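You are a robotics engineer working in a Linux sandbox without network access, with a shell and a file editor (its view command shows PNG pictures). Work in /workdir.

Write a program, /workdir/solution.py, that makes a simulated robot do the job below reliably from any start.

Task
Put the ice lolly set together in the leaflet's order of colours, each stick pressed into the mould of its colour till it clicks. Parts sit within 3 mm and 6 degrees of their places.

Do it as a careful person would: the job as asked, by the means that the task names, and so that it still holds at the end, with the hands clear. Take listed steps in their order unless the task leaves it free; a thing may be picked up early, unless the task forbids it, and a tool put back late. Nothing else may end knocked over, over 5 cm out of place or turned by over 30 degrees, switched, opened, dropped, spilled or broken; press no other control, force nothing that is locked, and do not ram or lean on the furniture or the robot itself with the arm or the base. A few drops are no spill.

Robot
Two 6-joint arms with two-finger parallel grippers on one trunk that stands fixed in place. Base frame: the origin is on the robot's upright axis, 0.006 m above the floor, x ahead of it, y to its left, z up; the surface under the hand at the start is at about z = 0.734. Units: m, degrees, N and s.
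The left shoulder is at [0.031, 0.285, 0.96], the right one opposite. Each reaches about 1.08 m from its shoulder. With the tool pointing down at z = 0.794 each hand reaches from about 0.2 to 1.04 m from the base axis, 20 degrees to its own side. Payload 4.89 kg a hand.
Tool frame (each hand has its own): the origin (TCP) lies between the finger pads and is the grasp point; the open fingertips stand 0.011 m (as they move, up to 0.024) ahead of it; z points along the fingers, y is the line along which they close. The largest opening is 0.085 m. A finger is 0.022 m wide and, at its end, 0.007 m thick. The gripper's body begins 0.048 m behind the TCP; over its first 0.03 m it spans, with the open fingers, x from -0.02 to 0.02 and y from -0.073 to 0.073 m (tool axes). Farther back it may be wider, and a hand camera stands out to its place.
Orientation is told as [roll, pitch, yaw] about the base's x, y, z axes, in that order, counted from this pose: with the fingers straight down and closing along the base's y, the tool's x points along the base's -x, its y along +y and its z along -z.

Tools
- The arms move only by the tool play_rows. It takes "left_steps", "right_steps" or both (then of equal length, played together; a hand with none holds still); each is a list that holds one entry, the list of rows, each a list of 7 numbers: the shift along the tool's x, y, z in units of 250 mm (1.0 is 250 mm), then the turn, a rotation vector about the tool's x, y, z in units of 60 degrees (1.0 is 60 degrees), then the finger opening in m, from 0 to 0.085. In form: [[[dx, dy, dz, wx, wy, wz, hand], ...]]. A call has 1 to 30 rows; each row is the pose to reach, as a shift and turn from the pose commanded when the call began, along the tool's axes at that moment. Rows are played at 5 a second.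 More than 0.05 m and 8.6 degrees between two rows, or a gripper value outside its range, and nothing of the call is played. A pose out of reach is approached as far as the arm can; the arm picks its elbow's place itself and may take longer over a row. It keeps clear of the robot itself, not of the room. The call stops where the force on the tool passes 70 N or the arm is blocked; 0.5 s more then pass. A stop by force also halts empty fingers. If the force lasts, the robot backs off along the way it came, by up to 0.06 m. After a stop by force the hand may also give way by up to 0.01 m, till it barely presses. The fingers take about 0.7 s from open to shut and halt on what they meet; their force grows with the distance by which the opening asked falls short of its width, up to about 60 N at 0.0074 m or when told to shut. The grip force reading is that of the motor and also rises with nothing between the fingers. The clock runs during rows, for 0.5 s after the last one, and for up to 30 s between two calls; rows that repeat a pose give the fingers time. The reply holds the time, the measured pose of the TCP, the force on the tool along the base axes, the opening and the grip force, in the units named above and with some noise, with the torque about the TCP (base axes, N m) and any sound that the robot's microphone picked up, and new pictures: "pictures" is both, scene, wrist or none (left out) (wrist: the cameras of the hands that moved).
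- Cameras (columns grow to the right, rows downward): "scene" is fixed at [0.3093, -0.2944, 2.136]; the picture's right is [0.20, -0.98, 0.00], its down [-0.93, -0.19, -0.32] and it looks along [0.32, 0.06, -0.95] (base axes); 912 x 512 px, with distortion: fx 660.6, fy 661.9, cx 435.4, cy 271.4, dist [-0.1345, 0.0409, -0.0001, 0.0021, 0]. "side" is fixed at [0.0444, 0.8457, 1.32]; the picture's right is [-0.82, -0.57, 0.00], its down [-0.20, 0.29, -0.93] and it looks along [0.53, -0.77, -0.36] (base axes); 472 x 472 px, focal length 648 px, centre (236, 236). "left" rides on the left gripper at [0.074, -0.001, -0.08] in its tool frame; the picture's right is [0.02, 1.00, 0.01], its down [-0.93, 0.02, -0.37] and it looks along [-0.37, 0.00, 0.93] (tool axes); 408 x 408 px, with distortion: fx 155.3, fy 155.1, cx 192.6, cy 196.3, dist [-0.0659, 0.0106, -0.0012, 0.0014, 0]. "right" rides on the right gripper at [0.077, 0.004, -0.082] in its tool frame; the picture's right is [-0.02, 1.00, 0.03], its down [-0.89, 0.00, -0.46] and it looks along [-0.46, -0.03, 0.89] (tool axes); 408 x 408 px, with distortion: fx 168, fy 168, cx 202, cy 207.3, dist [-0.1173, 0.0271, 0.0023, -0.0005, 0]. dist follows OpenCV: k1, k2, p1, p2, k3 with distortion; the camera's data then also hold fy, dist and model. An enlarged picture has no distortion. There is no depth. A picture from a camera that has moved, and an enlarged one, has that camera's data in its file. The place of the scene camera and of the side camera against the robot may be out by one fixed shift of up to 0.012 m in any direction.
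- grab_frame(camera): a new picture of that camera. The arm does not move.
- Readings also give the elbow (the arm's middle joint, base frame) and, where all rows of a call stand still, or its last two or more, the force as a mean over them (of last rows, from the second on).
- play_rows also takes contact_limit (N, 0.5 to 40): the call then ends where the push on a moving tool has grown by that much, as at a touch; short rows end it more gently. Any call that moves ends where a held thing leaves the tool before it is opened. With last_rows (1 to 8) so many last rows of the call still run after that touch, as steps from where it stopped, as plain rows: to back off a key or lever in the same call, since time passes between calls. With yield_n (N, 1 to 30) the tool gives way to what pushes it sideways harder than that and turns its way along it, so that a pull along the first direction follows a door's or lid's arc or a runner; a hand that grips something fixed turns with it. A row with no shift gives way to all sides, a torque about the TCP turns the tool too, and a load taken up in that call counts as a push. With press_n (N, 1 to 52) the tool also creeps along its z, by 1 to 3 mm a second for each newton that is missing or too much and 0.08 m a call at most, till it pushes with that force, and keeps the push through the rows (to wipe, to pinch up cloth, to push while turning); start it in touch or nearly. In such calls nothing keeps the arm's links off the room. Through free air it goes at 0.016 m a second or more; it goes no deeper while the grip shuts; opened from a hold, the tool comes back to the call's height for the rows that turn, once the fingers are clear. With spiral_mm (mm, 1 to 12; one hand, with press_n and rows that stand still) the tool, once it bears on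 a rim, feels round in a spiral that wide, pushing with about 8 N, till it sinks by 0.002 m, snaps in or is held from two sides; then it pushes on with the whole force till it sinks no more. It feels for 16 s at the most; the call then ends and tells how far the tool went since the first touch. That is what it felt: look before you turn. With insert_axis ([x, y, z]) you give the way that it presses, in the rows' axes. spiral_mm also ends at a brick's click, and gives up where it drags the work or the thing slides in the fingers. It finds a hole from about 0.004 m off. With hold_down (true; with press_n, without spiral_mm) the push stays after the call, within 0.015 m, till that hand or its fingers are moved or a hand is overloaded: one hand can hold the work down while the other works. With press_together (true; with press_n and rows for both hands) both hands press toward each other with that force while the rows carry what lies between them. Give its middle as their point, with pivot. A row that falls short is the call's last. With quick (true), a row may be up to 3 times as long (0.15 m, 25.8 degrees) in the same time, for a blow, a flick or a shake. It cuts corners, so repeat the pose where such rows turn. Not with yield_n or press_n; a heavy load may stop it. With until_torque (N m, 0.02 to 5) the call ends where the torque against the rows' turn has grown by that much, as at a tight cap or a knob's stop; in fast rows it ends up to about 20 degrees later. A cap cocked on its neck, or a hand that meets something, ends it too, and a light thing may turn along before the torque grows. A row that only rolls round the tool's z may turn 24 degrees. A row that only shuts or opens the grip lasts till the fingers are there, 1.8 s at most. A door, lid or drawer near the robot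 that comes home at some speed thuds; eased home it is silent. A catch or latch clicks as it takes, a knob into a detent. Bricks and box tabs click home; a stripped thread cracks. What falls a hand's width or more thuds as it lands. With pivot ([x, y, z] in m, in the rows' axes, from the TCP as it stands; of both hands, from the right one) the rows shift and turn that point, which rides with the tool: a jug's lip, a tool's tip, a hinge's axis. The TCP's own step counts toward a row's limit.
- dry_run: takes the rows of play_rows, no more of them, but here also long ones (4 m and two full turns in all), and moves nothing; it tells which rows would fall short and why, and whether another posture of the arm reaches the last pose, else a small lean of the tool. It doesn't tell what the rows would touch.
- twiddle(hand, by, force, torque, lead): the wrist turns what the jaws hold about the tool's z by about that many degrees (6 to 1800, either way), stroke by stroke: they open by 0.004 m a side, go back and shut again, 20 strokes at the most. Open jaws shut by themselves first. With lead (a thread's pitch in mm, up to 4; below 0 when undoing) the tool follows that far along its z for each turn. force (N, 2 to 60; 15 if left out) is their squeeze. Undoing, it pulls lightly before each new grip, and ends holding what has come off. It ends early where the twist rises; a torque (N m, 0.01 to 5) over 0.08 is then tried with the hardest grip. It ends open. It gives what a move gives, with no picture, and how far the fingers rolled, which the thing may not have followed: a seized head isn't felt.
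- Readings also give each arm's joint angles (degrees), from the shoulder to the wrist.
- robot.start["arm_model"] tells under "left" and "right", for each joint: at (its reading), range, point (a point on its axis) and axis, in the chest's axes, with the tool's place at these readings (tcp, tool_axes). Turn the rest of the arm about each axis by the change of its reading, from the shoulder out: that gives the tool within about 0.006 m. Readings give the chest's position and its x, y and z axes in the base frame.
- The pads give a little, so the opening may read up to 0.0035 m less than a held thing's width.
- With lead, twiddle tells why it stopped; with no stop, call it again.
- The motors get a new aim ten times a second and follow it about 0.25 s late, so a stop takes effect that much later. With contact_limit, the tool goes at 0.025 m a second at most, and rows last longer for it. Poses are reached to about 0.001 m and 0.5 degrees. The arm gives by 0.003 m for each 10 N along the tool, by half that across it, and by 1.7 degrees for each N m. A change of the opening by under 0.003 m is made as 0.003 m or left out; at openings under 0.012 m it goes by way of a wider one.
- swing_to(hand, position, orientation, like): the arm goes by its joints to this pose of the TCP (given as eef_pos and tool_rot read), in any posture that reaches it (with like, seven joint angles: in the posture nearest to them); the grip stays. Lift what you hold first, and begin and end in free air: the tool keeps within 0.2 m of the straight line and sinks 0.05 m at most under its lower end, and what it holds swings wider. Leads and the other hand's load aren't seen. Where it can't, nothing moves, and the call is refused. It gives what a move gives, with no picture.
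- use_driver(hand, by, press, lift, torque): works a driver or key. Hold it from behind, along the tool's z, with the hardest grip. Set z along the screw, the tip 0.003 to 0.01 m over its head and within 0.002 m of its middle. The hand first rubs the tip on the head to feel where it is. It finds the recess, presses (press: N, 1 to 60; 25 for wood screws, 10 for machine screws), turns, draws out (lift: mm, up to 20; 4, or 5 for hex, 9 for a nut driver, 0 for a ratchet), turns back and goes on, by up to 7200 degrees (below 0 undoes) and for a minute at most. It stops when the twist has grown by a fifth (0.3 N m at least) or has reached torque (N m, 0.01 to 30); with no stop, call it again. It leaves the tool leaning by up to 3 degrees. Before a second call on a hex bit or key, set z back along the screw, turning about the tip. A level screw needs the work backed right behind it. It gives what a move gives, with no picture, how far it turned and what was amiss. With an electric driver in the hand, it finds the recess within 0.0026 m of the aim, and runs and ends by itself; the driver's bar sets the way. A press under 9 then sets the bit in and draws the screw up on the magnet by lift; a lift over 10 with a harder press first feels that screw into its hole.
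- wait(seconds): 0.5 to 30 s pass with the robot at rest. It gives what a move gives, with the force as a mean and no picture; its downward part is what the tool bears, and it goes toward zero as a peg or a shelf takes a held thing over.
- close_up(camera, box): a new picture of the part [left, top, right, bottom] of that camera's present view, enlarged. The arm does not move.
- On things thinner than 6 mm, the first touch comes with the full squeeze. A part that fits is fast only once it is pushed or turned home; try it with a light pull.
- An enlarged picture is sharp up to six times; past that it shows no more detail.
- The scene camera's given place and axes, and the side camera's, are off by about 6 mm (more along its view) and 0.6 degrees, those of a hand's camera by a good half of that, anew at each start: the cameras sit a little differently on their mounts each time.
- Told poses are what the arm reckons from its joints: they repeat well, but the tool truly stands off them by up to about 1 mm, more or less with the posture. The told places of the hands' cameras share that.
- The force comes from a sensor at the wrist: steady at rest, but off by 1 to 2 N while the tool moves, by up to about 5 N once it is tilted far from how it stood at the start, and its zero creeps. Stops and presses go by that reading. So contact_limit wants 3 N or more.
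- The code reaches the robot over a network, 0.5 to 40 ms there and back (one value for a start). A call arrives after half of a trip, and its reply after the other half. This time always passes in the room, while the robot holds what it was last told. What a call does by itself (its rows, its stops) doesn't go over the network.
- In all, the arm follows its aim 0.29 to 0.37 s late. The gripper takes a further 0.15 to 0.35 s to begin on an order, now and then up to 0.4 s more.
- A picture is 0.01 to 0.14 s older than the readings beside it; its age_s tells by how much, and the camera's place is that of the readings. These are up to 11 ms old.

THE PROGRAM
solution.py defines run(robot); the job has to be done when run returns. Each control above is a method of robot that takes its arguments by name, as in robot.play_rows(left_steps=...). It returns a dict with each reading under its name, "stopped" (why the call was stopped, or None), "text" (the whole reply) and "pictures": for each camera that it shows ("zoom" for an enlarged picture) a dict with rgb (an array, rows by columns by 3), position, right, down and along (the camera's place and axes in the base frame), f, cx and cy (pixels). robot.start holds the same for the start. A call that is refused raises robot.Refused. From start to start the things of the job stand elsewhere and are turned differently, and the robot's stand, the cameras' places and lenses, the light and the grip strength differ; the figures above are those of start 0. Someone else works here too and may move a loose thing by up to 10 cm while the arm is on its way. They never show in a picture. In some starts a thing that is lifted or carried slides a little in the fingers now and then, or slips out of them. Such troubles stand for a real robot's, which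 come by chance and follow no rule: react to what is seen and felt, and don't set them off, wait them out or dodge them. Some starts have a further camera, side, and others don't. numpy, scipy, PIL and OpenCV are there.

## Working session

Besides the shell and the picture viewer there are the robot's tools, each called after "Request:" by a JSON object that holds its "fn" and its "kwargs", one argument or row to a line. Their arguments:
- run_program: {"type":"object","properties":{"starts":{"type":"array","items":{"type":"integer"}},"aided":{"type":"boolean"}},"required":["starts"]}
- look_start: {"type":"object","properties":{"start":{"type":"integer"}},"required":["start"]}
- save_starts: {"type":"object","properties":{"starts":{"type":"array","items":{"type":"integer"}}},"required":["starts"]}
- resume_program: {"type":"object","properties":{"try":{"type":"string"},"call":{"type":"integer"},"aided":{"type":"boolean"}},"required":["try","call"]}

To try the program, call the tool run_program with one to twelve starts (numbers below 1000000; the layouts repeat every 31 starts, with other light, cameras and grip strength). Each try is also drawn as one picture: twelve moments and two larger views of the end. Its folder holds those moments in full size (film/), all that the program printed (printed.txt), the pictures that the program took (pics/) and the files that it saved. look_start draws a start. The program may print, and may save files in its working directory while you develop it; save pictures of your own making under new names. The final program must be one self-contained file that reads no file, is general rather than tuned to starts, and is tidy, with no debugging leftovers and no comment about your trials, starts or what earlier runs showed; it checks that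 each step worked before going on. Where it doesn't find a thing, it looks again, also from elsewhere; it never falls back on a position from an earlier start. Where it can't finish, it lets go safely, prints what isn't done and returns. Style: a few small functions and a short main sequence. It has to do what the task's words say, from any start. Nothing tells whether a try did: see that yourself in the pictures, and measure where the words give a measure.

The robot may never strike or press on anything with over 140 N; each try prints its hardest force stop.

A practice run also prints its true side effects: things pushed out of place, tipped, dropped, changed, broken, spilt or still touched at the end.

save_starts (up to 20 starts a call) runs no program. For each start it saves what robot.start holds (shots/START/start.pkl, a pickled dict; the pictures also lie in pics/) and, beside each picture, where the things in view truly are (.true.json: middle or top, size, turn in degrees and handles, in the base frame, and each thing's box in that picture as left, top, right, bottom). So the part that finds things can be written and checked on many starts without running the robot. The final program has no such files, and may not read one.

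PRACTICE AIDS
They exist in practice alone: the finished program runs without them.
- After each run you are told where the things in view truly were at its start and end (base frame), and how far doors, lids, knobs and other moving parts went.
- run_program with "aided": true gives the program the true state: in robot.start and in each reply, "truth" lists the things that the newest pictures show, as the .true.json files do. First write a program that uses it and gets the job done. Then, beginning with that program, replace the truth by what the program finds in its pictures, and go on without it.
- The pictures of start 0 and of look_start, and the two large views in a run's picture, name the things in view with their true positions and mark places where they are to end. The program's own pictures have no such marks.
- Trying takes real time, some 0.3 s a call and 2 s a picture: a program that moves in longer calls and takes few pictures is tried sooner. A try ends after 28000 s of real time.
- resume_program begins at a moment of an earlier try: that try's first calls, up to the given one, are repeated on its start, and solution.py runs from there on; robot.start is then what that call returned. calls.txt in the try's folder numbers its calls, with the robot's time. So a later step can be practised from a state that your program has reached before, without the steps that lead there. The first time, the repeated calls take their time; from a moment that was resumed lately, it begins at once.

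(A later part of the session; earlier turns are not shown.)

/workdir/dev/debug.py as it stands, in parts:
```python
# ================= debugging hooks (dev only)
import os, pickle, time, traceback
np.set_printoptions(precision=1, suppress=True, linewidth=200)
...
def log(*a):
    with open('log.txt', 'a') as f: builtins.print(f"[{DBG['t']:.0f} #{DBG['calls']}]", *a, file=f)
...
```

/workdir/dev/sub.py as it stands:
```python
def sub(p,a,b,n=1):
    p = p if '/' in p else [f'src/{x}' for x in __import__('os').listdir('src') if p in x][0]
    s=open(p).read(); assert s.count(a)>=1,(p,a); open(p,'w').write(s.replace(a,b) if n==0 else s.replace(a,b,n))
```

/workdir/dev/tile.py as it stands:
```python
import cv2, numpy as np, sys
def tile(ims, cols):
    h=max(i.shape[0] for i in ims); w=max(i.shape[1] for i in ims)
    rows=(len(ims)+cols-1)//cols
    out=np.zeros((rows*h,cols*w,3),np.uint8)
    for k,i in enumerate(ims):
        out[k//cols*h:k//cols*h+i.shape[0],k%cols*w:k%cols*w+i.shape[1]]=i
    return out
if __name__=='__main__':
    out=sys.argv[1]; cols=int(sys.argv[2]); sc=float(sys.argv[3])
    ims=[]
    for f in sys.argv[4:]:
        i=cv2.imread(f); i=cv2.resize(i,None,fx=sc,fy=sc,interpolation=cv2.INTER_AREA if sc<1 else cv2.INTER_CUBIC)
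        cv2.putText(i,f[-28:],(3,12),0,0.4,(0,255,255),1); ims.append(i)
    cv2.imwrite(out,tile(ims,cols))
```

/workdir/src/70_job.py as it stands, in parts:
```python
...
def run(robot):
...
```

Request:
{"fn": "run_program", "kwargs": {
  "starts": [12,0,3],
  "aided": true
}}

```text
start 12: the program ran to its end; ended at 1668 s after 1457 calls; force stops 0; side effects: lolly orange mould on the floor; lolly orange stick on the floor; picture: runs/014_start12/film.png
truly, at the start (base frame, m): lolly stand middle [0.726, -0.041, 0.777], turned 28.0 degrees; lolly rack middle [0.796, 0.37, 0.757], turned 11.0 degrees; lolly mould middle [0.819, 0.281, 0.781], turned -79.0 degrees; lolly mould middle [0.777, 0.101, 0.775], turned -88.0 degrees; lolly mould middle [0.688, 0.225, 0.781], turned 167.0 degrees; lolly mould middle [0.891, 0.115, 0.745], turned -97.0 degrees; lolly mould middle [1.09, 0.272, 0.775], turned 71.0 degrees; lolly mould middle [0.755, 0.194, 0.781], turned -79.0 degrees; lolly stick middle [0.916, -0.065, 0.748], turned 180.0 degrees; lolly stick middle [0.679, -0.313, 0.754], turned -101.0 degrees; lolly stick middle [0.92, -0.403, 0.748], turned -166.0 degrees; lolly stick middle [0.687, -0.177, 0.748], turned -16.0 degrees; lolly stick middle [0.806, -0.226, 0.784], turned -82.0 degrees; lolly stick middle [0.815, -0.298, 0.784], turned -82.0 degrees; mould board middle [0.814, 0.285, 0.756], turned -79.0 degrees; stick board middle [0.806, -0.263, 0.756], turned -82.0 degrees
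truly, at the end (base frame, m): lolly stand middle [0.728, -0.068, 0.777], turned 18.0 degrees; lolly rack middle [0.728, -0.069, 0.809], turned 18.0 degrees; lolly mould middle [0.661, 0.02, 0.745], turned -173.0 degrees; lolly mould middle [0.588, -0.293, 0.756], turned -84.0 degrees; lolly mould middle [0.71, -0.075, 0.793], turned 18.0 degrees; lolly mould middle [0.746, -0.063, 0.793], turned -162.0 degrees; lolly mould middle [0.904, -0.14, 0.748], turned -20.0 degrees; lolly mould middle [0.143, -0.626, 0.006], turned -121.0 degrees; lolly stick middle [0.641, -0.098, 0.806], turned -161.0 degrees; lolly stick middle [0.634, -0.288, 0.756], turned -85.0 degrees; lolly stick middle [0.71, -0.075, 0.828], turned -162.0 degrees; lolly stick middle [0.746, -0.063, 0.828], turned -163.0 degrees; lolly stick middle [0.783, -0.054, 0.806], turned -163.0 degrees; lolly stick middle [0.169, -0.581, 0.007], turned -60.0 degrees
Not done: red stick, orange stick, yellow stick, green stick, purple stick

start 0: the program ran to its end; ended at 1677 s after 1251 calls; force stops 0; side effects: none; picture: runs/014_start0/film.png
truly, at the start (base frame, m): lolly stand middle [0.695, -0.17, 0.776], turned 135.0 degrees; lolly rack middle [0.87, 0.17, 0.757], turned 170.0 degrees; lolly mould middle [0.859, -0.208, 0.774], turned -122.0 degrees; lolly mould middle [0.951, -0.069, 0.746], turned 153.0 degrees; lolly mould middle [0.701, 0.083, 0.774], turned 107.0 degrees; lolly mould middle [0.779, 0.029, 0.78], turned 86.0 degrees; lolly mould middle [0.86, 0.092, 0.78], turned 86.0 degrees; lolly mould middle [0.936, 0.087, 0.78], turned 86.0 degrees; lolly stick middle [0.586, -0.386, 0.749], turned 87.0 degrees; lolly stick middle [0.673, -0.354, 0.749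], turned 75.0 degrees; lolly stick middle [0.883, -0.304, 0.749], turned -174.0 degrees; lolly stick middle [0.955, -0.536, 0.749], turned -75.0 degrees; lolly stick middle [0.792, -0.486, 0.783], turned -92.0 degrees; lolly stick middle [0.795, -0.416, 0.783], turned -92.0 degrees; stick board middle [0.789, -0.451, 0.756], turned -92.0 degrees; mould board middle [0.856, 0.098, 0.756], turned -94.0 degrees
truly, at the end (base frame, m): lolly stand middle [0.695, -0.17, 0.776], turned 135.0 degrees; lolly rack middle [0.696, -0.17, 0.807], turned 135.0 degrees; lolly mould middle [0.759, -0.235, 0.791], turned -45.0 degrees; lolly mould middle [0.734, -0.21, 0.791], turned 135.0 degrees; lolly mould middle [0.709, -0.183, 0.791], turned 135.0 degrees; lolly mould middle [0.683, -0.158, 0.791], turned 135.0 degrees; lolly mould middle [0.658, -0.132, 0.791], turned 135.0 degrees; lolly mould middle [0.633, -0.106, 0.791], turned 135.0 degrees; lolly stick middle [0.76, -0.235, 0.825], turned -45.0 degrees; lolly stick middle [0.734, -0.209, 0.825], turned -45.0 degrees; lolly stick middle [0.709, -0.183, 0.825], turned -45.0 degrees; lolly stick middle [0.683, -0.157, 0.826], turned -47.0 degrees; lolly stick middle [0.659, -0.132, 0.825], turned -45.0 degrees; lolly stick middle [0.633, -0.106, 0.825], turned -45.0 degrees
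Not done: red stick, orange stick, yellow stick, green stick, blue stick, purple stick

start 3: the program ran to its end; ended at 76 s after 135 calls; force stops 0; side effects: none; picture: runs/014_start3/film.png
truly, at the start (base frame, m): lolly stand middle [0.758, -0.034, 0.788], turned 166.0 degrees; lolly rack middle [0.871, 0.343, 0.77], turned 169.0 degrees; lolly mould middle [0.707, 0.308, 0.786], turned -50.0 degrees; lolly mould middle [1.056, 0.219, 0.786], turned -61.0 degrees; lolly mould middle [0.798, 0.29, 0.792], turned 79.0 degrees; lolly mould middle [0.777, 0.127, 0.786], turned 16.0 degrees; lolly mould middle [0.776, 0.069, 0.786], turned -97.0 degrees; lolly mould middle [0.87, 0.276, 0.792], turned -101.0 degrees; lolly stick middle [0.888, 0.07, 0.762], turned -49.0 degrees; lolly stick middle [0.794, -0.314, 0.795], turned 100.0 degrees; lolly stick middle [0.983, -0.352, 0.762], turned 133.0 degrees; lolly stick middle [0.668, -0.139, 0.762], turned -18.0 degrees; lolly stick middle [0.739, -0.152, 0.762], turned -77.0 degrees; lolly stick middle [0.782, -0.247, 0.795], turned 100.0 degrees; yellow t-shirt middle [0.74, -0.498, 0.781], its own corners (two of the hem, then the upper outer ends) [[0.66, -0.497, 0.749], [0.734, -0.488, 0.749], [0.776, -0.601, 0.748], [0.692, -0.422, 0.748]], the middle of its top edge [0.829, -0.531, 0.749], 20% lying open; stick board middle [0.784, -0.282, 0.769], turned -80.0 degrees
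truly, at the end (base frame, m): lolly stand middle [0.758, -0.034, 0.788], turned 166.0 degrees; lolly rack middle [0.871, 0.343, 0.77], turned 169.0 degrees; lolly mould middle [0.707, 0.308, 0.786], turned -50.0 degrees; lolly mould middle [1.056, 0.219, 0.786], turned -61.0 degrees; lolly mould middle [0.798, 0.29, 0.792], turned 79.0 degrees; lolly mould middle [0.777, 0.127, 0.786], turned 16.0 degrees; lolly mould middle [0.776, 0.069, 0.786], turned -97.0 degrees; lolly mould middle [0.87, 0.276, 0.792], turned -101.0 degrees; lolly stick middle [0.888, 0.07, 0.762], turned -49.0 degrees; lolly stick middle [0.794, -0.314, 0.795], turned 100.0 degrees; lolly stick middle [0.983, -0.352, 0.762], turned 133.0 degrees; lolly stick middle [0.668, -0.139, 0.762], turned -18.0 degrees; lolly stick middle [0.739, -0.152, 0.762], turned -77.0 degrees; lolly stick middle [0.782, -0.247, 0.795], turned 100.0 degrees
Not done: rack, red mould, orange mould, yellow mould, green mould, blue mould, purple mould, red stick, orange stick, yellow stick, green stick, blue stick, purple stick
```

```bash
cd /workdir
cut -c1-230 runs/014_start3/log.txt | grep -v fixture | head -20; echo; cut -c1-170 runs/014_start0/log.txt | sed -n 6,125p
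```

```text
[35 #24] cal [('s', 'rack', 0.87), ('s', 'mould b', 0.82), ('s', 'leaflet', 0.72), ('s', 'stand', 0.9), ('s', 'stick b', 0.79), ('l', 'mould b', 0.64), ('l', 'rack', 0.88), ('l', 'stand', 0.82), ('l', 'stand', 0.6), ('l', 'pads', 
[40 #29]  stand True 0.79 moved [-0.  -0.  -0.1] d6
[40 #45] found [('blue mould', 0.86, 0.0), ('green mould', 0.87, 0.0), ('purple mould', 0.75, 0.1), ('orange mould', 0.86, 0.1), ('yellow mould', 0.81, 0.1), ('red mould', 0.82, 0.1)]
[40 #45] found [('green stick', 0.89, 0.1), ('purple stick', 0.9, 0.0), ('blue stick', 0.92, 0.0), ('orange stick', 0.81, 0.0), ('yellow stick', 0.88, 0.1), ('red stick', 0.86, 0.1)]
[40 #45] surveyed, missing [] level 0.7470 size 0.9262
[40 #45] !! rack: no hand can get at the rack
[40 #49]  stand True 0.79 moved [ 0.  -0.  -0.1] d7
[40 #63] surveyed, missing [] level 0.7470 size 0.9262
[40 #63] !! rack: no hand can get at the rack
[40 #67]  stand True 0.79 moved [ 0.  -0.  -0.1] d8
[40 #81] surveyed, missing [] level 0.7470 size 0.9262
[40 #81] !! rack: no hand can get at the rack
[40 #85]  stand True 0.79 moved [-0. -0. -0.] d9
[40 #99] surveyed, missing [] level 0.7470 size 0.9262
[40 #99] !! rack: no hand can get at the rack
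[40 #103]  stand True 0.79 moved [ 0. -0. -0.] d10
[40 #117] surveyed, missing [] level 0.7470 size 0.9262
[40 #117] !! rack: no hand can get at the rack
[40 #121]  stand True 0.79 moved [-0.  0. -0.] d11
[40 #135] surveyed, missing [] level 0.7470 size 0.9262

[36 #24] cal [('s', 'rack', 0.97), ('s', 'mould b', 0.71), ('s', 'leaflet', 0.74), ('s', 'stand', 0.8), ('s', 'stick b', 0.77), ('l', 'mould b', 0.57), ('l', 'rack', 0.97
[40 #29]  stand True 0.75 moved [-0.1  0.   0.4] d6
[40 #45] found [('blue mould', 0.83, 0.0), ('purple mould', 0.84, 0.1), ('orange mould', 0.86, 0.2), ('red mould', 0.83, 0.2), ('green mould', 0.8, 0.4), ('yellow mould',
[40 #45] found [('purple stick', 0.88, 0.0), ('orange stick', 0.86, 0.3), ('green stick', 0.86, 0.1), ('blue stick', 0.85, 0.0), ('red stick', 0.86, 0.1), ('yellow stick'
[40 #45] surveyed, missing [] level 0.7352 size 0.9476
[40 #45] plan rack left top w55 lean 10 cost 1.2 slant 10 room [0. 6.] 0.6s
[58 #47] follow left rack True 0.98 moved [-0.1  0.  -0.1] err [-0.4  0.1  0.3] tilt 0/0 d7
[58 #47] plan rack left top w55 lean 10 cost 1.2 slant 10 room [0. 6.] 0.4s
[65 #51]  gripped 55.2/55.0
[70 #54]  held 0.84 slid [-0.6  0.1  0.9  0.1 -0.3 -0.2] err [-0.3 -0.6  0.1] tilt 0/0 d8
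[70 #55]  stand True 0.62 moved [0.8 0.  0. ] d9
[75 #58]   . left {'contact_limit': 5} [ 673.5 -147.7  818.5] F [-0.9 -0.3  0.4] g 0.0552 stopped in row 7 (left hand): the force on the tool changed by as much as was as
[75 #58]  feel True [-0.3  0.1 -0.8]
[78 #61]  stand True 0.7 moved [-0.3  0.  -0.3] d10
[78 #61] SEATED rack 0.76 [-0.1  0.1 -0.5] err [-0.1  0.2  0.3] tilt 0/0 d11
[78 #61] plan green mould right top w45 lean 0 cost 0.0 slant 0 room [0. 6.] 0.2s
[90 #65] follow right green mould True 0.76 moved [ 1.6  1.2 -3. ] err [-0.6  1.1  1.7] tilt 0/0 d12
[90 #65] plan green mould right top w45 lean 0 cost 0.0 slant 0 room [0. 6.] 0.1s
[98 #69]  gripped 44.7/44.5
[104 #72]  held 0.71 slid [-0.4  0.1  0.7  0.1 -0.1  0. ] err [-0.6  1.2  0.5] tilt 0/0 d13
[104 #73]  stand True 0.68 moved [0.1 0.9 0. ] d14
[111 #76]   . right {'contact_limit': 5} [ 758.5 -232.7  837.4] F [0.  0.3 0.5] g 0.0447 stopped in row 19 (right hand): the force on the tool changed by as much as was a
[111 #76]  feel True [ 0.4 -0.4  0.1]
[114 #79]  stand True 0.8 moved [ 0.4 -0.4  0. ] d15
[114 #79] SEATED green mould 0.77 [ 0.  -0.2  0.2] err [-0.3  0.8  1.2] tilt 0/0 d16
[114 #79] plan yellow mould right low w38 lean 100 cost 0.3 slant 14 room [0. 6.] 0.2s
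[116 #81] follow right yellow mould True 0.84 moved [ 1.6  1.5 -2.3] err [-0.5  1.5  1.1] tilt 85/86 d17
[116 #81] plan yellow mould right top w45 lean 110 cost 0.0 slant 25 room [0. 6.] 0.2s
[118 #83] follow right yellow mould True 0.75 moved [ 0.   0.3 -0.8] err [-0.4  1.8  0.4] tilt 86/86 d18
[118 #83] plan yellow mould right top w45 lean 110 cost 0.0 slant 24 room [0.3 3. ] 0.2s
[126 #87]  gripped 44.7/44.5
[128 #88] hand over low w38 lean 150 cost 0.0 slants 50 52 0.8s
[133 #90]  held 0.73 slid [ 0.1  0.3  0.4  0.2 -2.1 -0.6] err [-1.1 -0.2  0.6] tilt 158/156 d19
[138 #92]  taker sees 0.85 [-2.2 -1.   0.3 -0.2  2.3 -2. ] err [-0.   1.   0.5] tilt 156/156 d20
[146 #96]  gripped 38.1/37.9
[152 #99] hand over top w45 lean 0 cost 0.0 slants 60 93 1.1s
[161 #102]  held 0.9 slid [ 0.3 -0.2  1.   0.5  0.3  0. ] err [-0.2  1.  -0.1] tilt 93/93 d21
[166 #104]  taker sees 0.8 [-0.5  0.9 -1.7  0.4 -0.1  0.7] err [ 1.2 -0.   0.7] tilt 93/93 d22
[172 #108]  gripped 44.7/44.5
[187 #115]  held 0.74 slid [-0.4  0.1  2.1 -0.3 -0.1 -0.2] err [0.2 1.6 0.5] tilt 0/0 d23
[187 #116]  stand True 0.85 moved [ 0. -0.  0.] d24
[194 #119]   . right {'contact_limit': 5} [ 732.8 -207.9  838.8] F [0.4 0.4 0.1] g 0.0447 stopped in row 18 (right hand): the force on the tool changed by as much as was 
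[194 #119]  feel True [-0.3  0.3  0.1]
[196 #122]  stand True 0.86 moved [-0.1 -0.1 -0.2] d25
[196 #122] SEATED yellow mould 0.84 [-0.4  0.4  0.5] err [0.2 0.6 1. ] tilt 0/0 d26
[196 #122] plan blue mould right top w45 lean 0 cost 0.0 slant 0 room [0. 6.] 0.2s
[199 #124] follow right blue mould True 0.84 moved [-0.1  2.4 -1.7] err [-0.3  1.9  2.7] tilt 0/0 d27
[199 #124] plan blue mould right top w45 lean 0 cost 0.0 slant 0 room [0. 6.] 0.2s
[206 #128]  gripped 44.7/44.5
[212 #131]  held 0.74 slid [-1.   0.1  0.5  0.1  0.2 -0. ] err [-0.2  1.2  1.1] tilt 0/0 d28
[212 #132]  stand True 0.88 moved [-0.2  0.1  0.2] d29
[219 #135]   . right {'contact_limit': 5} [ 707.5 -181.5  837.4] F [-0.5  0.5  0.4] g 0.0447 stopped in row 18 (right hand): the force on the tool changed by as much as w
[219 #135]  feel True [-0.5 -0.4  0.2]
[222 #138]  stand True 0.82 moved [-0.2  0.2 -0.2] d30
[222 #138] SEATED blue mould 0.78 [0.4 0.4 0.6] err [-0.2  1.1  1. ] tilt 0/0 d31
[222 #138] plan purple mould right top w45 lean 0 cost 0.0 slant 0 room [0. 6.] 0.6s
[225 #140] follow right purple mould True 0.81 moved [-0.5  0.9  1.4] err [0.2 1.3 1.3] tilt 0/0 d32
[225 #140] plan purple mould right top w45 lean 0 cost 0.0 slant 0 room [0. 6.] 0.4s
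[233 #144]  gripped 44.7/44.5
[238 #147]  held 0.71 slid [ 0.1  0.2  0.3  0.5 -0.  -0.2] err [0.3 1.  0.9] tilt 1/1 d33
[238 #148]  stand True 0.88 moved [0.1 0.2 0.1] d34
[245 #151]   . right {'contact_limit': 5} [ 682.2 -155.8  837.2] F [-0.7  0.4  0.7] g 0.0447 stopped in row 18 (right hand): the force on the tool changed by as much as w
[245 #151]  feel True [ 0.3 -0.3  0.3]
[247 #154]  stand True 0.83 moved [-0.2 -0.4 -0.1] d35
[247 #154] SEATED purple mould 0.76 [ 0.9 -0.5  0.6] err [-0.1  1.6  1.1] tilt 0/0 d36
[247 #154] plan orange mould left top w45 lean 0 cost 0.0 slant 0 room [0. 6.] 0.2s
[259 #158] follow left orange mould True 0.83 moved [-0.5  0.1  0.6] err [-0.2  0.5  0.2] tilt 0/0 d37
[259 #158] plan orange mould left top w45 lean 0 cost 0.0 slant 0 room [0. 6.] 0.2s
[267 #162]  gripped 44.7/44.5
[273 #165]  held 0.77 slid [-0.8  0.  -0.2  0.4  0.   0.3] err [-0.4 -0.1  0.2] tilt 0/0 d38
[273 #166]  stand True 0.79 moved [-0.1 -1.1 -0.2] d39
[280 #169]   . left {'contact_limit': 5} [ 655.8 -131.4  836.3] F [-0.4  0.7  0. ] g 0.0447 stopped in row 19 (left hand): the force on the tool changed by as much as was
[280 #169]  feel True [0.1 0.4 0.1]
[282 #172]  stand True 0.85 moved [ 0.1 -0.1  0.1] d40
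[282 #172] SEATED orange mould 0.85 [ 0.3  0.5 -0.1] err [-0.6  0.1  1. ] tilt 0/0 d41
[282 #172] plan red mould left top w45 lean 30 cost 0.4 slant 30 room [0. 6.] 0.3s
[286 #174] follow left red mould True 0.79 moved [-0.5 -0.8  1.8] err [-0.3 -0.4  0.9] tilt 0/0 d42
[286 #174] plan red mould left top w45 lean 30 cost 0.4 slant 30 room [0. 6.] 0.2s
[293 #178]  gripped 44.7/44.5
[299 #181]  held 0.68 slid [-0.5  0.1  0.5  0.3  0.8 -0.1] err [ 0.9 -0.1  0.6] tilt 1/0 d43
[299 #182]  stand True 0.72 moved [-0.5  0.6 -0.1] d44
[306 #185]   . left {'contact_limit': 5} [624.6 -98.5 838.6] F [-1.   0.1 -0.3] g 0.0447 stopped in row 19 (left hand): the force on the tool changed by as much as was as
[306 #185]  feel True [-0.6 -0.2  0.6]
[309 #188]  stand True 0.75 moved [-0.1  0.3  0.1] d45
[309 #188] SEATED red mould 0.8 [-0.1 -0.2 -0.3] err [ 0.3 -0.2  1. ] tilt 0/0 d46
[309 #188] plan green stick left low w9 lean 80 cost 0.5 slant 24 room [0. 6.] 0.2s
[313 #190] follow left green stick True 0.79 moved [ 0.3 -0.7 -2. ] err [-0.5  1.4  0.9] tilt 104/104 d47
[313 #190] plan green stick left low w9 lean 80 cost 0.5 slant 24 room [0. 6.] 0.1s
[320 #194]  gripped 9.3/9.5
[322 #195] hand over top w11 lean 0 cost 0.0 slants 40 40 0.4s
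[329 #198]  held 0.79 slid [-0.  -0.1  0.6  0.1 -0.5 -0.1] err [ 0.4 -0.   0.3] tilt 41/40 d48
[332 #200]  taker sees 0.76 [ 0.9  0.6 -1.1  0.  -0.1 -0.1] err [-0.2 -0.1  1.7] tilt 41/40 d49
[339 #204]  gripped 10.8/10.9
[351 #210]  held 0.76 slid [ 0.2 -0.2  0.1  0.   0.5 -0.3] err [-0.6  0.7  1.2] tilt 1/0 d50
[351 #211]  stand True 0.77 moved [0.4 0.9 0.3] d51
[356 #214]   . right {'contact_limit': 5} [ 758.6 -232.6  867.5] F [-0.1  0.6  0.9] g 0.0108 stopped in row 5 (right hand): the force on the tool changed by as much as wa
[356 #214]  feel True [-0.5 -0.6 -0.1]
[358 #215]   . right {'press_n': 28} [ 758.7 -232.7  867.3] F [-3.8 -0.3 27.7] g 0.0108  
[360 #216]   . right {'press_n': 40} [ 758.9 -232.7  867.2] F [-5.8 -0.9 39.9] g 0.0108  
[362 #217]   . right {'press_n': 52} [ 759.  -232.6  867.4] F [-8.4 -1.2 51.8] g 0.0108  
[362 #217]  press False [-0.8 -0.9 -0.2]
[366 #219] !! green stick: the right arm stopped short: None
[370 #223]  stand True 0.64 moved [ 1.  -0.7  0.1] d52
[370 #231] surveyed, missing [] level 0.7352 size 0.9476
[370 #231] plan green stick right top w11 lean 0 cost 0.0 slant 0 room [0. 6.] 0.4s
[378 #233] follow right green stick True 0.79 moved [-0.   0.2  0.4] err [-0.5  1.   2.3] tilt 0/0 d53
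[378 #233] plan green stick right top w11 lean 0 cost 0.0 slant 0 room [0. 6.] 0.3s
[386 #237]  gripped 10.8/10.9
[389 #240]  held 0.77 slid [ 0.5  0.1  0.5 -0.1 -1.5  0.2] err [0.2 1.  1.5] tilt 1/0 d54
[389 #241]  stand True 0.62 moved [ 0.5  0.6 -0.2] d55
[394 #244]   . right {'contact_limit': 5} [ 760.3 -232.   868.7] F [-0.4  0.6  0.7] g 0.0108 stopped in row 5 (right hand): the force on the tool changed by as much as wa
[394 #244]  feel True [-0.2 -0.4  0.9]
[395 #245]   . right {'press_n': 28} [ 760.5 -231.7  868.6] F [-3.9 -0.6 27.8] g 0.0108  
[397 #246]   . right {'press_n': 40} [ 760.8 -231.7  868.5] F [-6.8 -1.1 39.7] g 0.0108  
[399 #247]   . right {'press_n': 52} [ 761.1 -232.2  868.3] F [-9.6 -1.8 51.9] g 0.0108  
[399 #247]  press False [-0.9 -0.8  0.5]
[403 #249] !! green stick: the right arm stopped short: None
[407 #253]  stand True 0.64 moved [-0.6 -0.5  0.1] d56
[407 #261] surveyed, missing [] level 0.7352 size 0.9476
[407 #261] plan green stick right top w11 lean 0 cost 0.0 slant 0 room [0. 6.] 0.3s
```

```bash
cd /workdir && grep -c snap runs/014_start0/log.txt; grep -E "snap|thud|click" runs/014_start0/log.txt | cut -c1-200 | head; grep -E "feel|press (T|F)|!!" runs/014_start0/log.txt | sed -n 8,44p | cut -c1-100 | paste - - - ; echo; grep -E "snap|thud|press (T|F)|!!|SEATED|left the" runs/014_start12/log.txt | cut -c1-170 | head -40
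```

```text
6
[356 #214]   . right {'contact_limit': 5} [ 758.6 -232.6  867.5] F [-0.1  0.6  0.9] g 0.0108 stopped in row 5 (right hand): the force on the tool changed by as much as was asked; the  snap
[588 #394]   . left {'contact_limit': 5} [ 732.1 -206.9  867.5] F [-0.4  0.   1.8] g 0.0204 stopped in row 5 (left hand): the force on the tool changed by as much as was asked; the c snap
[829 #577]   . left {'contact_limit': 5} [ 707.8 -184.1  868.5] F [0.3 1.  2.2] g 0.0108 stopped in row 5 (left hand): the force on the tool changed by as much as was asked; the c snap
[1064 #759]   . left {'contact_limit': 5} [ 683.8 -156.6  868.2] F [0. 1. 2.] g 0.0108 stopped in row 5 (left hand): the force on the tool changed by as much as was asked; the c snap
[1277 #928]   . right {'contact_limit': 5} [ 656.8 -131.6  869.4] F [-0.7  0.   4.4] g 0.0108  snap
[1486 #1096]   . right {'contact_limit': 5} [ 630.6 -106.8  870.3] F [ 0.1 -0.6  0.4] g 0.0108 stopped in row 5 (right hand): the force on the tool changed by as much as was asked; the  snap
[356 #214]  feel True [-0.5 -0.6 -0.1]	[362 #217]  press False [-0.8 -0.9 -0.2]	[366 #219] !! green stick: the right arm stopped short: None
[394 #244]  feel True [-0.2 -0.4  0.9]	[399 #247]  press False [-0.9 -0.8  0.5]	[403 #249] !! green stick: the right arm stopped short: None
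[429 #274]  feel True [-0.  -0.1  0.9]	[434 #277]  press False [-0.9 -0.7  0.3]	[438 #279] !! green stick: the right arm stopped short: None
[464 #304]  feel True [ 0.2 -0.2  0.7]	[470 #307]  press False [-0.5 -0.9  0.3]	[473 #309] !! green stick: the right arm stopped short: None
[500 #334]  feel True [-0.  -0.3  0.2]	[506 #337]  press False [-0.9 -1.  -0.4]	[509 #339] !! green stick: the right arm stopped short: None
[536 #364]  feel True [-0.3 -0.3 -0. ]	[541 #367]  press False [-1.  -0.8 -0.5]	[545 #369] !! green stick: the right arm stopped short: None
[588 #394]  feel True [-0.1 -0.1  0.3]	[593 #397]  press False [-0.6 -0.2  0.1]	[597 #399] !! yellow stick: the left arm stopped short: None
[631 #426]  feel True [ 0.2 -0.2 -0.1]	[637 #429]  press False [-0.4 -1.1 -0.3]	[640 #431] !! yellow stick: the right arm stopped short: None
[666 #456]  feel True [ 0.2 -0.4 -0.6]	[672 #459]  press False [-0.1 -1.1 -0.7]	[675 #461] !! yellow stick: the right arm stopped short: None
[704 #487]  feel True [ 0.2 -0.2 -0.7]	[710 #490]  press False [-0.4 -0.8 -0.8]	[713 #492] !! yellow stick: the right arm stopped short: None
[740 #517]  feel True [-0.4 -0.3 -0.3]	[745 #520]  press False [-0.4 -0.9 -0.7]	[749 #522] !! yellow stick: the right arm stopped short: None
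[775 #547]  feel True [ 0.4 -0.2  0.8]	[780 #550]  press False [-0.3 -1.1  0.2]	[784 #552] !! yellow stick: the right arm stopped short: None
[829 #577]  feel True [-0.2  0.6 -1. ]		

[78 #61] SEATED rack 0.77 [-0.9 -0.7 -0.1] err [ 0.6 -1.1 -0.4] tilt 0/0 d11
[104 #77] SEATED purple mould 0.76 [-0.  -0.6  0. ] err [ 0.5 -0.3  0.1] tilt 0/0 d16
[129 #93] SEATED yellow mould 0.68 [-0.5 -0.8  0.1] err [ 0.5 -1.   0. ] tilt 0/0 d21
[156 #110] SEATED blue mould 0.79 [-0.5 -0.3  0.2] err [ 0.2 -0.2  0.4] tilt 0/0 d26
[189 #129]   . right {} [ 626.8  -41.5 1003.3] F [-0.7  0.5 -0.4] g 0.0385 stopped in row 4 (right hand): the held thing left the tool; the commanded pose is now the thud
[189 #129] !! green mould: the green mould slipped out of the fingers
[250 #178] SEATED green mould 0.78 [ 0.4 -0.6 -0.2] err [-0.2 -0.4  0.6] tilt 0/0 d40
[273 #188]   . left {} [501.1  -0.1 972.9] F [-0.3 -2.1  0.1] g 0.0187 stopped in row 6 (left hand): the held thing left the tool; the commanded pose is now the  thud
[273 #188] !! red mould: the red mould slipped out of the fingers
[336 #238] SEATED red mould 0.83 [-0.2  0.3 -0.1] err [-0.1 -0.3 -0.2] tilt 0/0 d52
[369 #256] SEATED orange mould 0.82 [ 0.8 -0.4 -0.2] err [-0.3 -0.6 -0.3] tilt 0/0 d57
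[458 #321] !! purple stick: the purple stick does not go in
[497 #353]  press False [  0.1  -2.3 -31.6]
[501 #355] !! purple stick: the left arm stopped short: None
[507 #368] !! purple stick: no hand can get at the purple stick
[507 #379] !! purple stick: no hand can get at the purple stick
[507 #390] !! purple stick: no hand can get at the purple stick
[507 #401] !! purple stick: no hand can get at the purple stick
[632 #477] !! yellow stick: the yellow stick does not go in
[651 #499] !! yellow stick: the yellow stick is not where it was
[660 #513] !! yellow stick: the yellow stick is not where it was
[680 #532] !! yellow stick: the fingers met something on the way to the yellow stick
[693 #547] !! yellow stick: the yellow stick is not where it was
[712 #566] !! yellow stick: the fingers met something on the way to the yellow stick
[767 #594]   . left {'press_n': 28} [709.3 -48.4 872.2] F [-2.1  0.2 28. ] g 0.0115  snap
[767 #594]  press True [ 0.8 -0.8 -0.6]
[771 #597] SEATED blue stick 0.65 [ 0.1 -0.3  0.1] err [-0.5 -0.8  1. ] tilt 0/0 d119
[814 #621]   . right {'contact_limit': 5} [743.7 -30.6 872.4] F [-0.4  0.4  2. ] g 0.0115 stopped in row 7 (right hand): the force on the tool changed by as much as was a
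[819 #624]  press False [  0.5   0.4 -10.3]
[822 #626] !! green stick: the right arm stopped short: None
[861 #655]  press False [ 1.3  0.  -6.4]
[865 #657] !! green stick: the right arm stopped short: None
[902 #686]  press False [ 1.3  0.2 -6.3]
[906 #688] !! green stick: the right arm stopped short: None
[942 #718]  press False [ 1.   0.4 -8.9]
[945 #720] !! green stick: the right arm stopped short: None
[982 #749]  press False [ 1.6  0.3 -5.7]
[986 #751] !! green stick: the right arm stopped short: None
[1022 #781]  press False [ 1.7  0.4 -8.9]
[1025 #783] !! green stick: the right arm stopped short: None
```

```bash
cd /workdir && sed -n 210,222p runs/014_start0/calls.txt | cut -c1-250; rm -f v/*.jpg; cd runs/014_start0; python3 ../../dev/tile.py ../../v/a.jpg 3 1 d050.jpg d051.jpg d052.jpg d053.jpg d054.jpg d055.jpg; ls film
```

```text
210 351.2 s close_up
211 351.4 s close_up
212 352.9 s play_rows
213 354.5 s play_rows
214 356.3 s play_rows
215 358.1 s play_rows
216 359.9 s play_rows
217 361.8 s play_rows
218 364.0 s play_rows
219 365.5 s play_rows
220 369.7 s play_rows
221 369.7 s close_up
222 369.9 s close_up
00_0s.png
01_50s.png
02_104s.png
03_170s.png
04_265s.png
05_414s.png
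06_570s.png
07_745s.png
08_920s.png
09_1135s.png
10_1403s.png
11_1677s.png
```

View /workdir/v/a.jpg

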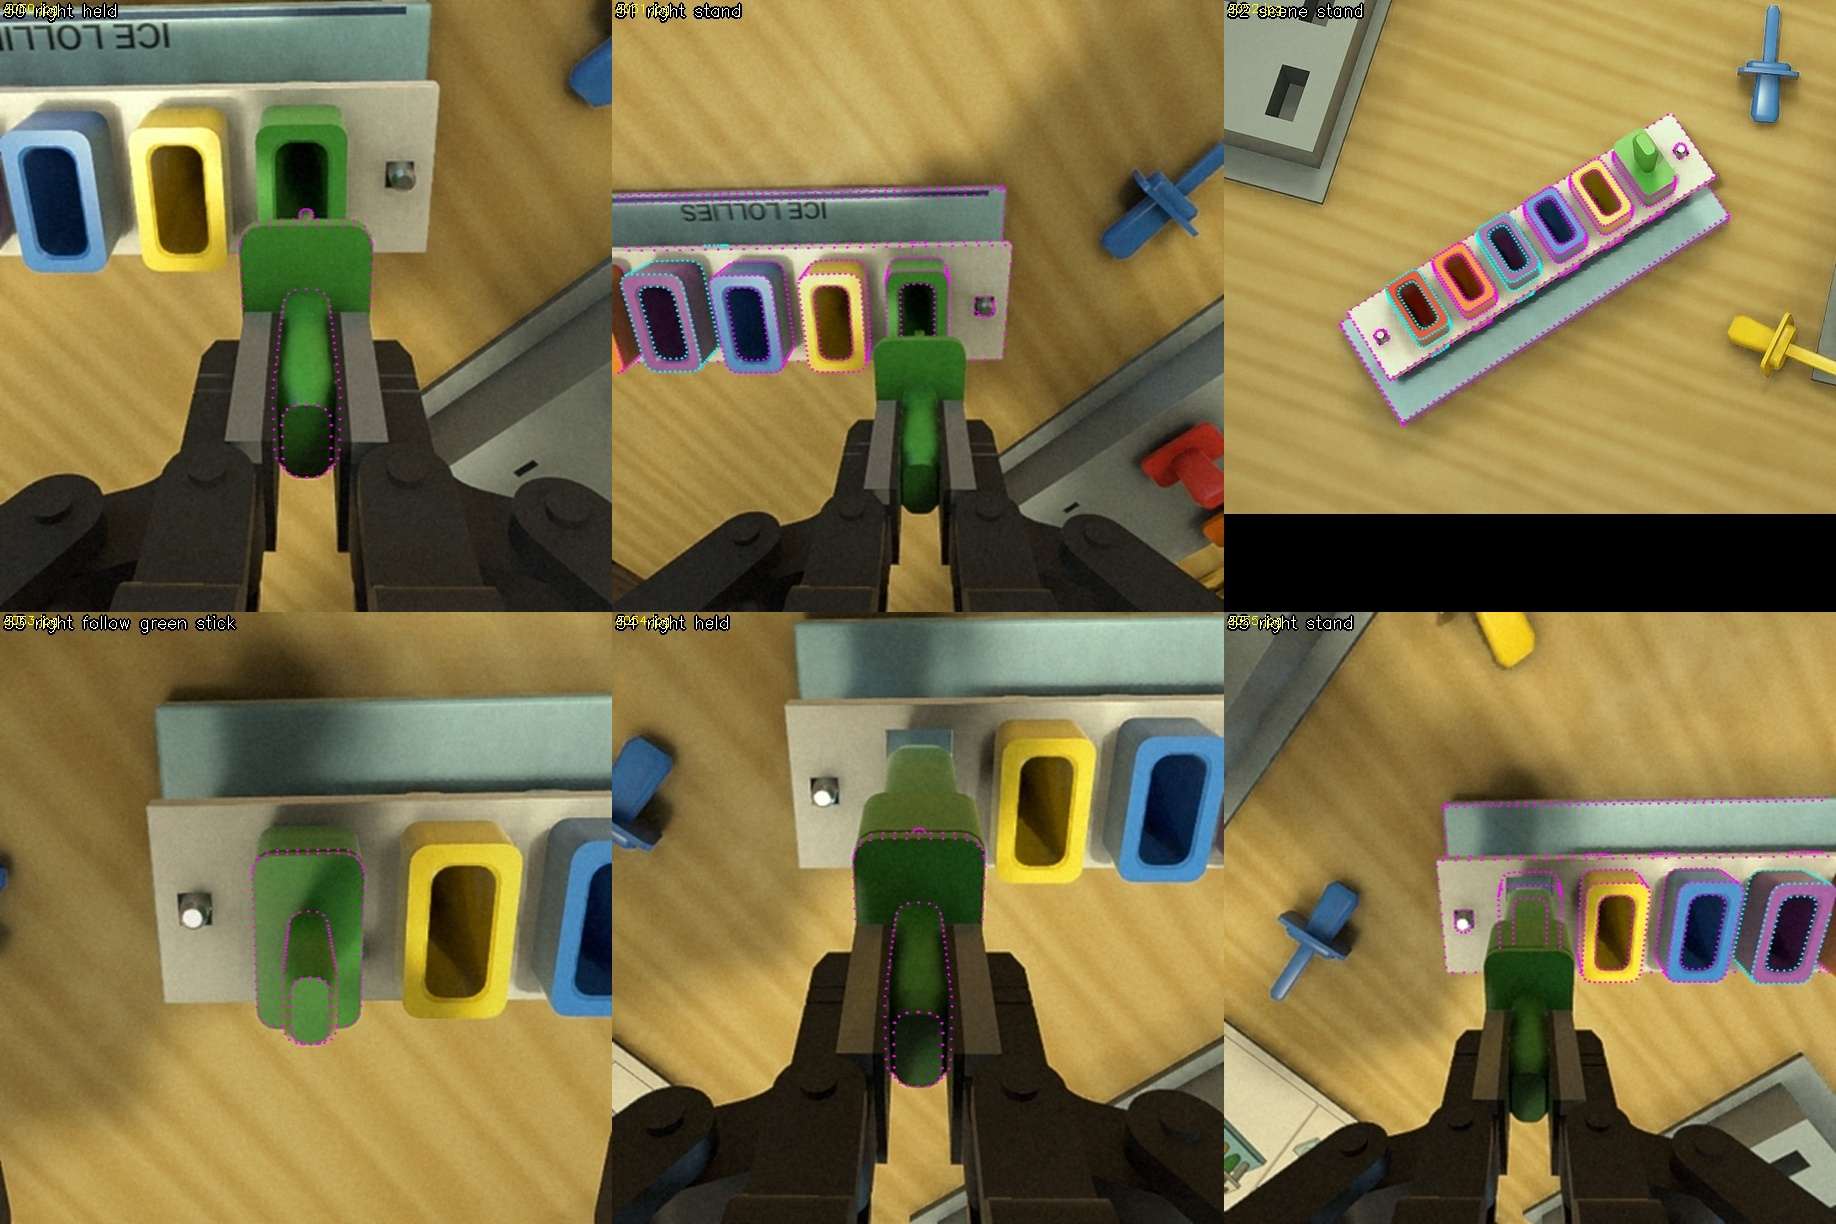

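```bash
cd /workdir && sed -i 's/(o\[.stopped.\] or ..)\[:90\]/re.sub(r"stopped in row (\\d+).*?: (the )?", r"r\\1 ", o["stopped"] or "")[:26]/; s/^import os, pickle/import re, os, pickle/' dev/debug.py; sh() { sed -E 's/stopped in row ([0-9]+) \([a-z ]+\): the (.{16}).*( snap| thud|$)/r\1 \2\3/; s/\{.contact_limit.: /{cl /' ; }; awk '/#258\]/,/#356\]/' runs/014_start12/log.txt | sh | cut -c1-150; grep -B8 -A3 "#129\] !!" runs/014_start12/log.txt | sh | cut -c1-150;  grep -B6 -A1 "#188\] !!" runs/014_start12/log.txt | sh | cut -c1-150
```

```text
[159 #112] follow left green mould True 0.89 moved [-0.5 -0.9 -0.4] err [-0.1 -1.  -0.1] tilt 85/86 d27
[159 #112] plan green mould left low w40 lean 90 cost 0.0 slant 5 room [0. 6.] 0.1s
[165 #116]  gripped 40.0/40.0
[167 #117] hand over top w47 lean 0 cost 0.0 slants 50 42 0.6s
[172 #119]  held 0.76 slid [ 0.  -0.1  0.   0.1 -0.1  0.4] err [-0.2 -0.3  0.6] tilt 42/42 d28
[174 #121]  taker sees 0.79 [ 1.8  0.2 -0.9  0.7 -1.5 -0.2] err [ 0.2 -0.6  1.7] tilt 44/43 d29
[181 #125]  gripped 46.7/46.9
[189 #129]   . right {} [ 626.8  -41.5 1003.3] F [-0.7  0.5 -0.4] g 0.0385 r4 held thing left  thud
[189 #129] !! green mould: the green mould slipped out of the fingers
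[193 #133]  stand True 0.78 moved [-0.1  0.2  0.5] d30
[193 #135] follow scene green mould False 0.3 moved [0. 0. 0.] err [-13.4  64.3 168.7] tilt 24/0 d31
[193 #146] found [('green mould', 0.81, 0.0)]
[250 #178] plan red mould left top w27 lean 40 cost 0.5 slant 40 room [0. 6.] 0.1s
[256 #181] follow left red mould True 0.81 moved [ 0.3 -0.8 -0.1] err [ 0.7 -0.7  0.8] tilt 1/0 d41
[256 #181] plan red mould left top w27 lean 40 cost 0.5 slant 41 room [0. 6.] 0.1s
[263 #185]  gripped 26.7/27.0
[265 #186] hand over low w40 lean 110 cost 0.0 slants 50 55 1.0s
[273 #188]   . left {} [501.1  -0.1 972.9] F [-0.3 -2.1  0.1] g 0.0187 r6 held thing left  thud
[273 #188] !! red mould: the red mould slipped out of the fingers
[277 #192]  stand True 0.75 moved [0.1 0.6 0.5] d42
```

```bash
cd /workdir && cat > dev/lg <<'E'
#!/bin/bash
# lg RUN START FROM TO : log lines by call number
awk -v a=$3 -v b=$4 '{n=$2; gsub(/[#\]]/,"",n); if (n+0>=a && n+0<=b) print}' /workdir/runs/$1_start$2/log.txt | sed -E 's/stopped in row ([0-9]+) \([a-z ]+\): the (.{16}).*( snap| thud|$)/r\1 \2\3/; s/\{.contact_limit.: /{cl /; s/  +/ /g; s/\[ /[/g' | cut -c1-${5:-150}
E
chmod +x dev/lg; dev/lg 014 12 256 300; dev/lg 014 12 321 356 | tail -12
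```

```text
[369 #256] stand True 0.69 moved [-0.8 -0.4 0.1] d56
[369 #256] SEATED orange mould 0.82 [0.8 -0.4 -0.2] err [-0.3 -0.6 -0.3] tilt 0/0 d57
[369 #256] plan purple stick right low w10 lean 90 cost 0.0 slant 14 room [0. 6.] 0.2s
[382 #261] follow right purple stick True 0.85 moved [0.5 0. -1.4] err [0. -0.4 0.7] tilt 104/104 d58
[382 #261] plan purple stick right low w10 lean 90 cost 0.0 slant 14 room [0. 6.] 0.1s
[390 #265] gripped 10.0/10.0
[392 #266] hand over top w11 lean 0 cost 0.0 slants 50 40 0.4s
[396 #268] held 0.79 slid [-0.6 -0. 0.5 -0.1 0.8 0.1] err [0.5 -0.3 0.8] tilt 39/39 d59
[400 #270] taker sees 0.63 [-0. 0.2 -0.4 0.1 0. 0.3] err [0.6 -0.1 1.1] tilt 39/39 d60
[407 #274] gripped 11.5/11.5
[416 #279] held 0.75 slid [-0.6 -0.1 1.2 -0.1 0.3 -0.1] err [0.2 -0.9 -0.3] tilt 0/0 d61
[416 #280] stand True 0.66 moved [0.6 0.4 0.3] d62
[419 #282] . left {} [642.6 -86.6 894.7] F [-0.8 1.8 19. ] g 0.0115 
[420 #283] . left {cl 5} [643.1 -86.8 893.5] F [1. 0. 0.8] g 0.0115 r3 force on the too
[420 #283] feel True [0.1 -0.5 20.6]
[422 #285] held 0.75 slid [-0.5 0.1 0.2 0.2 1.4 0.1] err [-0.1 -0.8 0.3] tilt 1/0 d63
[422 #286] stand True 0.58 moved [-0.6 0.8 0.1] d64
[425 #288] . left {} [641.8 -86. 890.7] F [0.9 1.4 9.4] g 0.0115 
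[426 #289] . left {cl 5} [641.9 -86.1 890.2] F [0.2 0.2 0.9] g 0.0115 r3 force on the too
[426 #289] feel True [-0.3 -0.9 16.9]
[428 #291] held 0.75 slid [0.2 0.1 -0.7 -0.1 -0.9 0.1] err [-0.1 -1. 0.8] tilt 1/2 d65
[428 #292] stand True 0.59 moved [-0.3 -0.4 0.3] d66
[431 #294] . left {} [641.3 -85.8 890. ] F [-0.5 0.6 9.4] g 0.0115 
[432 #295] . left {cl 5} [641.5 -86. 889.9] F [0.6 0. 2.1] g 0.0115 r3 force on the too
[432 #295] feel True [0. -0. 17.1]
[435 #298] held 0.77 slid [-0.2 -0.1 0.8 0. 0.5 -0. ] err [-0.3 -0.1 0.3] tilt 1/1 d67
[435 #299] stand True 0.59 moved [-0.3 0.6 -0.1] d68
[469 #337] plan purple stick left top w11 lean 0 cost 0.0 slant 0 room [0. 6.] 0.3s
[475 #339] follow left purple stick True 0.89 moved [0.8 -0.6 3.8] err [0.2 -0.7 0.8] tilt 0/0 d76
[475 #339] plan purple stick left top w11 lean 0 cost 0.0 slant 0 room [0. 6.] 0.2s
[483 #343] gripped 11.5/11.5
[487 #346] held 0.73 slid [-0.4 -0.2 -0.6 -0.2 0.4 0.1] err [0.6 -1.1 0.4] tilt 1/0 d77
[487 #347] stand True 0.53 moved [1.8 -2.5 -0.1] d78
[492 #350] feel False [-0.2 -0. -3.1]
[494 #351] . left {'press_n': 28} [642.7 -87.3 849.2] F [-2.4 3. 25.3] g 0.0115 
[496 #352] . left {'press_n': 40} [643.5 -88.2 840.3] F [-4.2 1.8 33. ] g 0.0112 
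[497 #353] . left {'press_n': 52} [643.5 -88.2 839.8] F [-6.1 4.4 52.7] g 0.0112 
[497 #353] press False [0.1 -2.3 -31.6]
[501 #355] !! purple stick: the left arm stopped short: None
```

```bash
cd /workdir && cat > dev/sh <<'E'
#!/bin/bash
# sh RUN START COLS SCALE n n n
cd /workdir; rm -f v/*.jpg; d=runs/$1_start$2; c=$3; s=$4; shift 4
python3 dev/tile.py v/a.jpg $c $s $(for n in "$@"; do printf "$d/d%03d.jpg " $n; done)
E
chmod +x dev/sh; dev/sh 014 12 3 0.8 30 31 42 56 62 64
```

```text
(no output)
```

View /workdir/v/a.jpg

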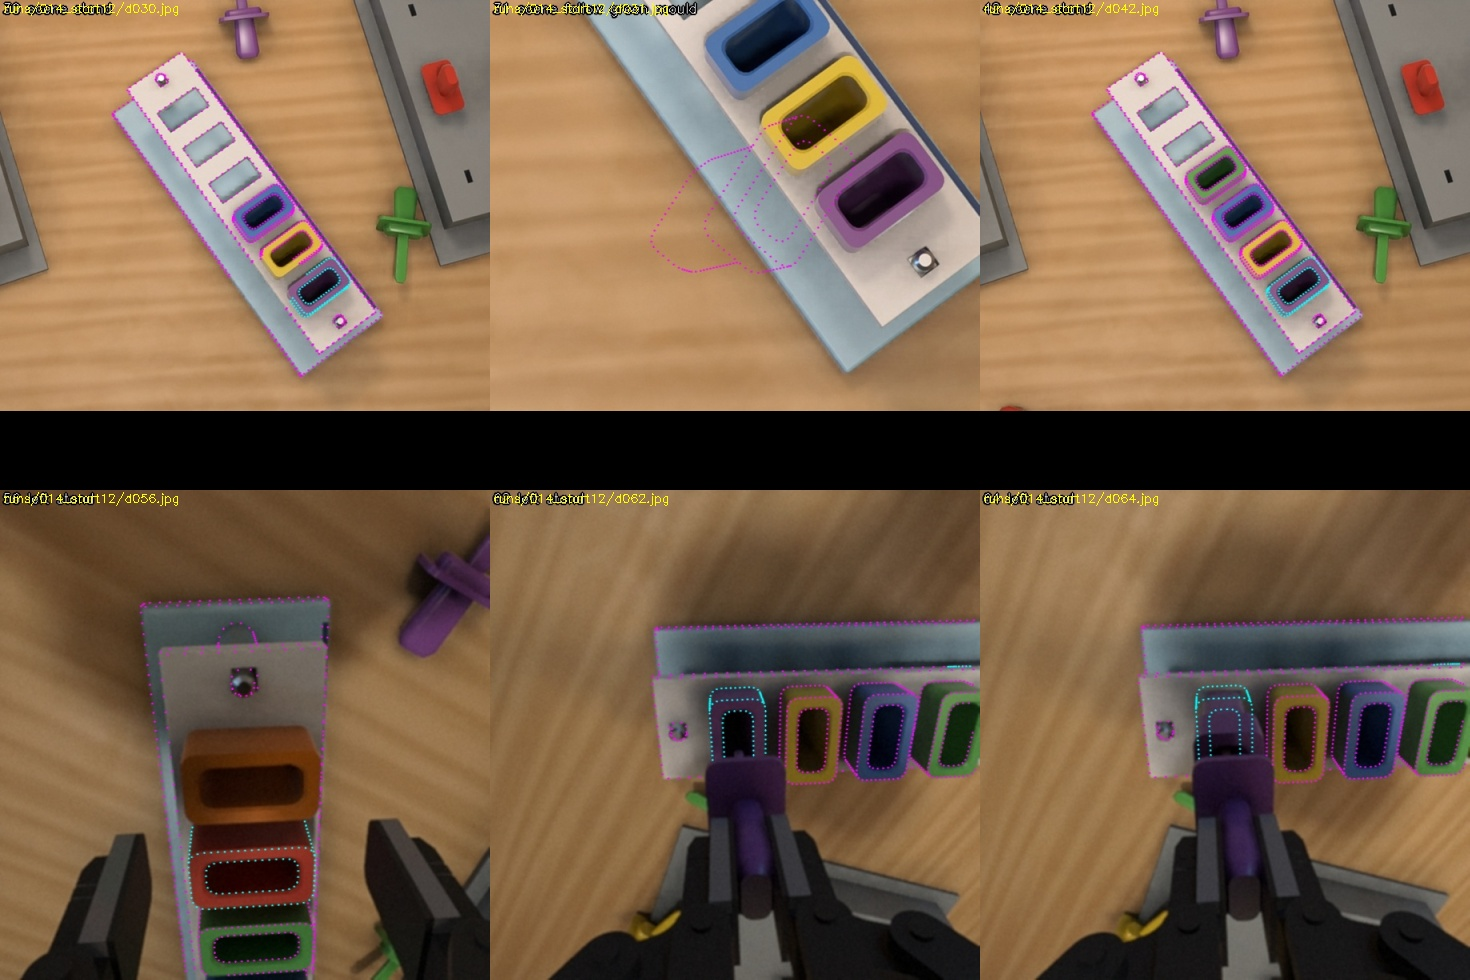

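```bash
cd /workdir && dev/sh 014 12 3 1 61 63 65 16 75 76; ls runs/014_start12/pics | head -3; sed -n 279,285p runs/014_start12/calls.txt; dev/lg 014 12 401 450 | tail -22
```

```text
000_left.json
000_left.png
000_right.json
279 416.2 s close_up
280 416.4 s close_up
281 417.8 s play_rows
282 419.4 s play_rows
283 420.5 s play_rows
284 421.9 s play_rows
285 421.9 s close_up
[507 #401] plan yellow stick right top w21 lean 100 cost 1.9 slant 4 room [0. 6.] 0.5s
[528 #403] follow right yellow stick True 0.89 moved [-0.1 0.1 -0.2] err [0.1 -1. 0.5] tilt 104/104 d83
[528 #403] plan yellow stick right top w21 lean 100 cost 1.9 slant 4 room [0. 6.] 0.4s
[535 #407] gripped 22.0/21.0
[537 #408] hand over low w10 lean 160 cost 0.0 slants 50 50 0.7s
[541 #410] held 0.85 slid [-0.1 0.1 0.6 0. -0.6 -0.5] err [0.4 -0.1 -0.5] tilt 151/150 d84
[545 #412] taker sees 0.72 [-1.7 -0.3 1.6 0.1 0.9 -0.8] err [0.2 1.4 0.3] tilt 150/150 d85
[552 #416] gripped 10.0/10.0
[558 #419] hand over top w11 lean 10 cost 0.0 slants 70 94 1.0s
[562 #421] held 0.7 slid [0.1 -0.2 2.2 -0.7 -0.1 -0.2] err [0.5 0.2 0.4] tilt 103/104 d86
[566 #423] taker sees 0.89 [0. -0.5 -1.4 -0.6 0.1 -0.2] err [1.5 -0.8 0.1] tilt 104/104 d87
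[573 #427] gripped 11.5/11.5
[588 #434] held 0.81 slid [-1.5 -0.1 -3.6 -0.4 0.3 0.1] err [0.2 -0.7 0.2] tilt 0/0 d88
[588 #435] stand True 0.51 moved [0.6 0.2 -0.6] d89
[593 #438] . right {cl 5} [675.7 -65.3 878.2] F [-0.8 -0.1 0.8] g 0.0112 r3 force on the too
[593 #438] feel True [0.3 0.2 11.2]
[595 #441] held 0.77 slid [0.2 0.3 -0.3 0.2 -0.2 0.3] err [0.7 0.5 0.8] tilt 0/1 d90
[595 #442] stand True 0.46 moved [-0. 0.1 0.6] d91
[600 #445] . right {cl 5} [674.9 -66.1 878.1] F [-0.3 -0.1 0.8] g 0.0112 r3 force on the too
[600 #445] feel True [-0.5 0. 10.8]
[602 #448] held 0.78 slid [0.2 -0.2 0.2 -0.1 -0.2 -0.1] err [-0. 0.3 0.7] tilt 0/1 d92
[602 #449] stand True 0.47 moved [-0.5 -0. -0. ] d93
```

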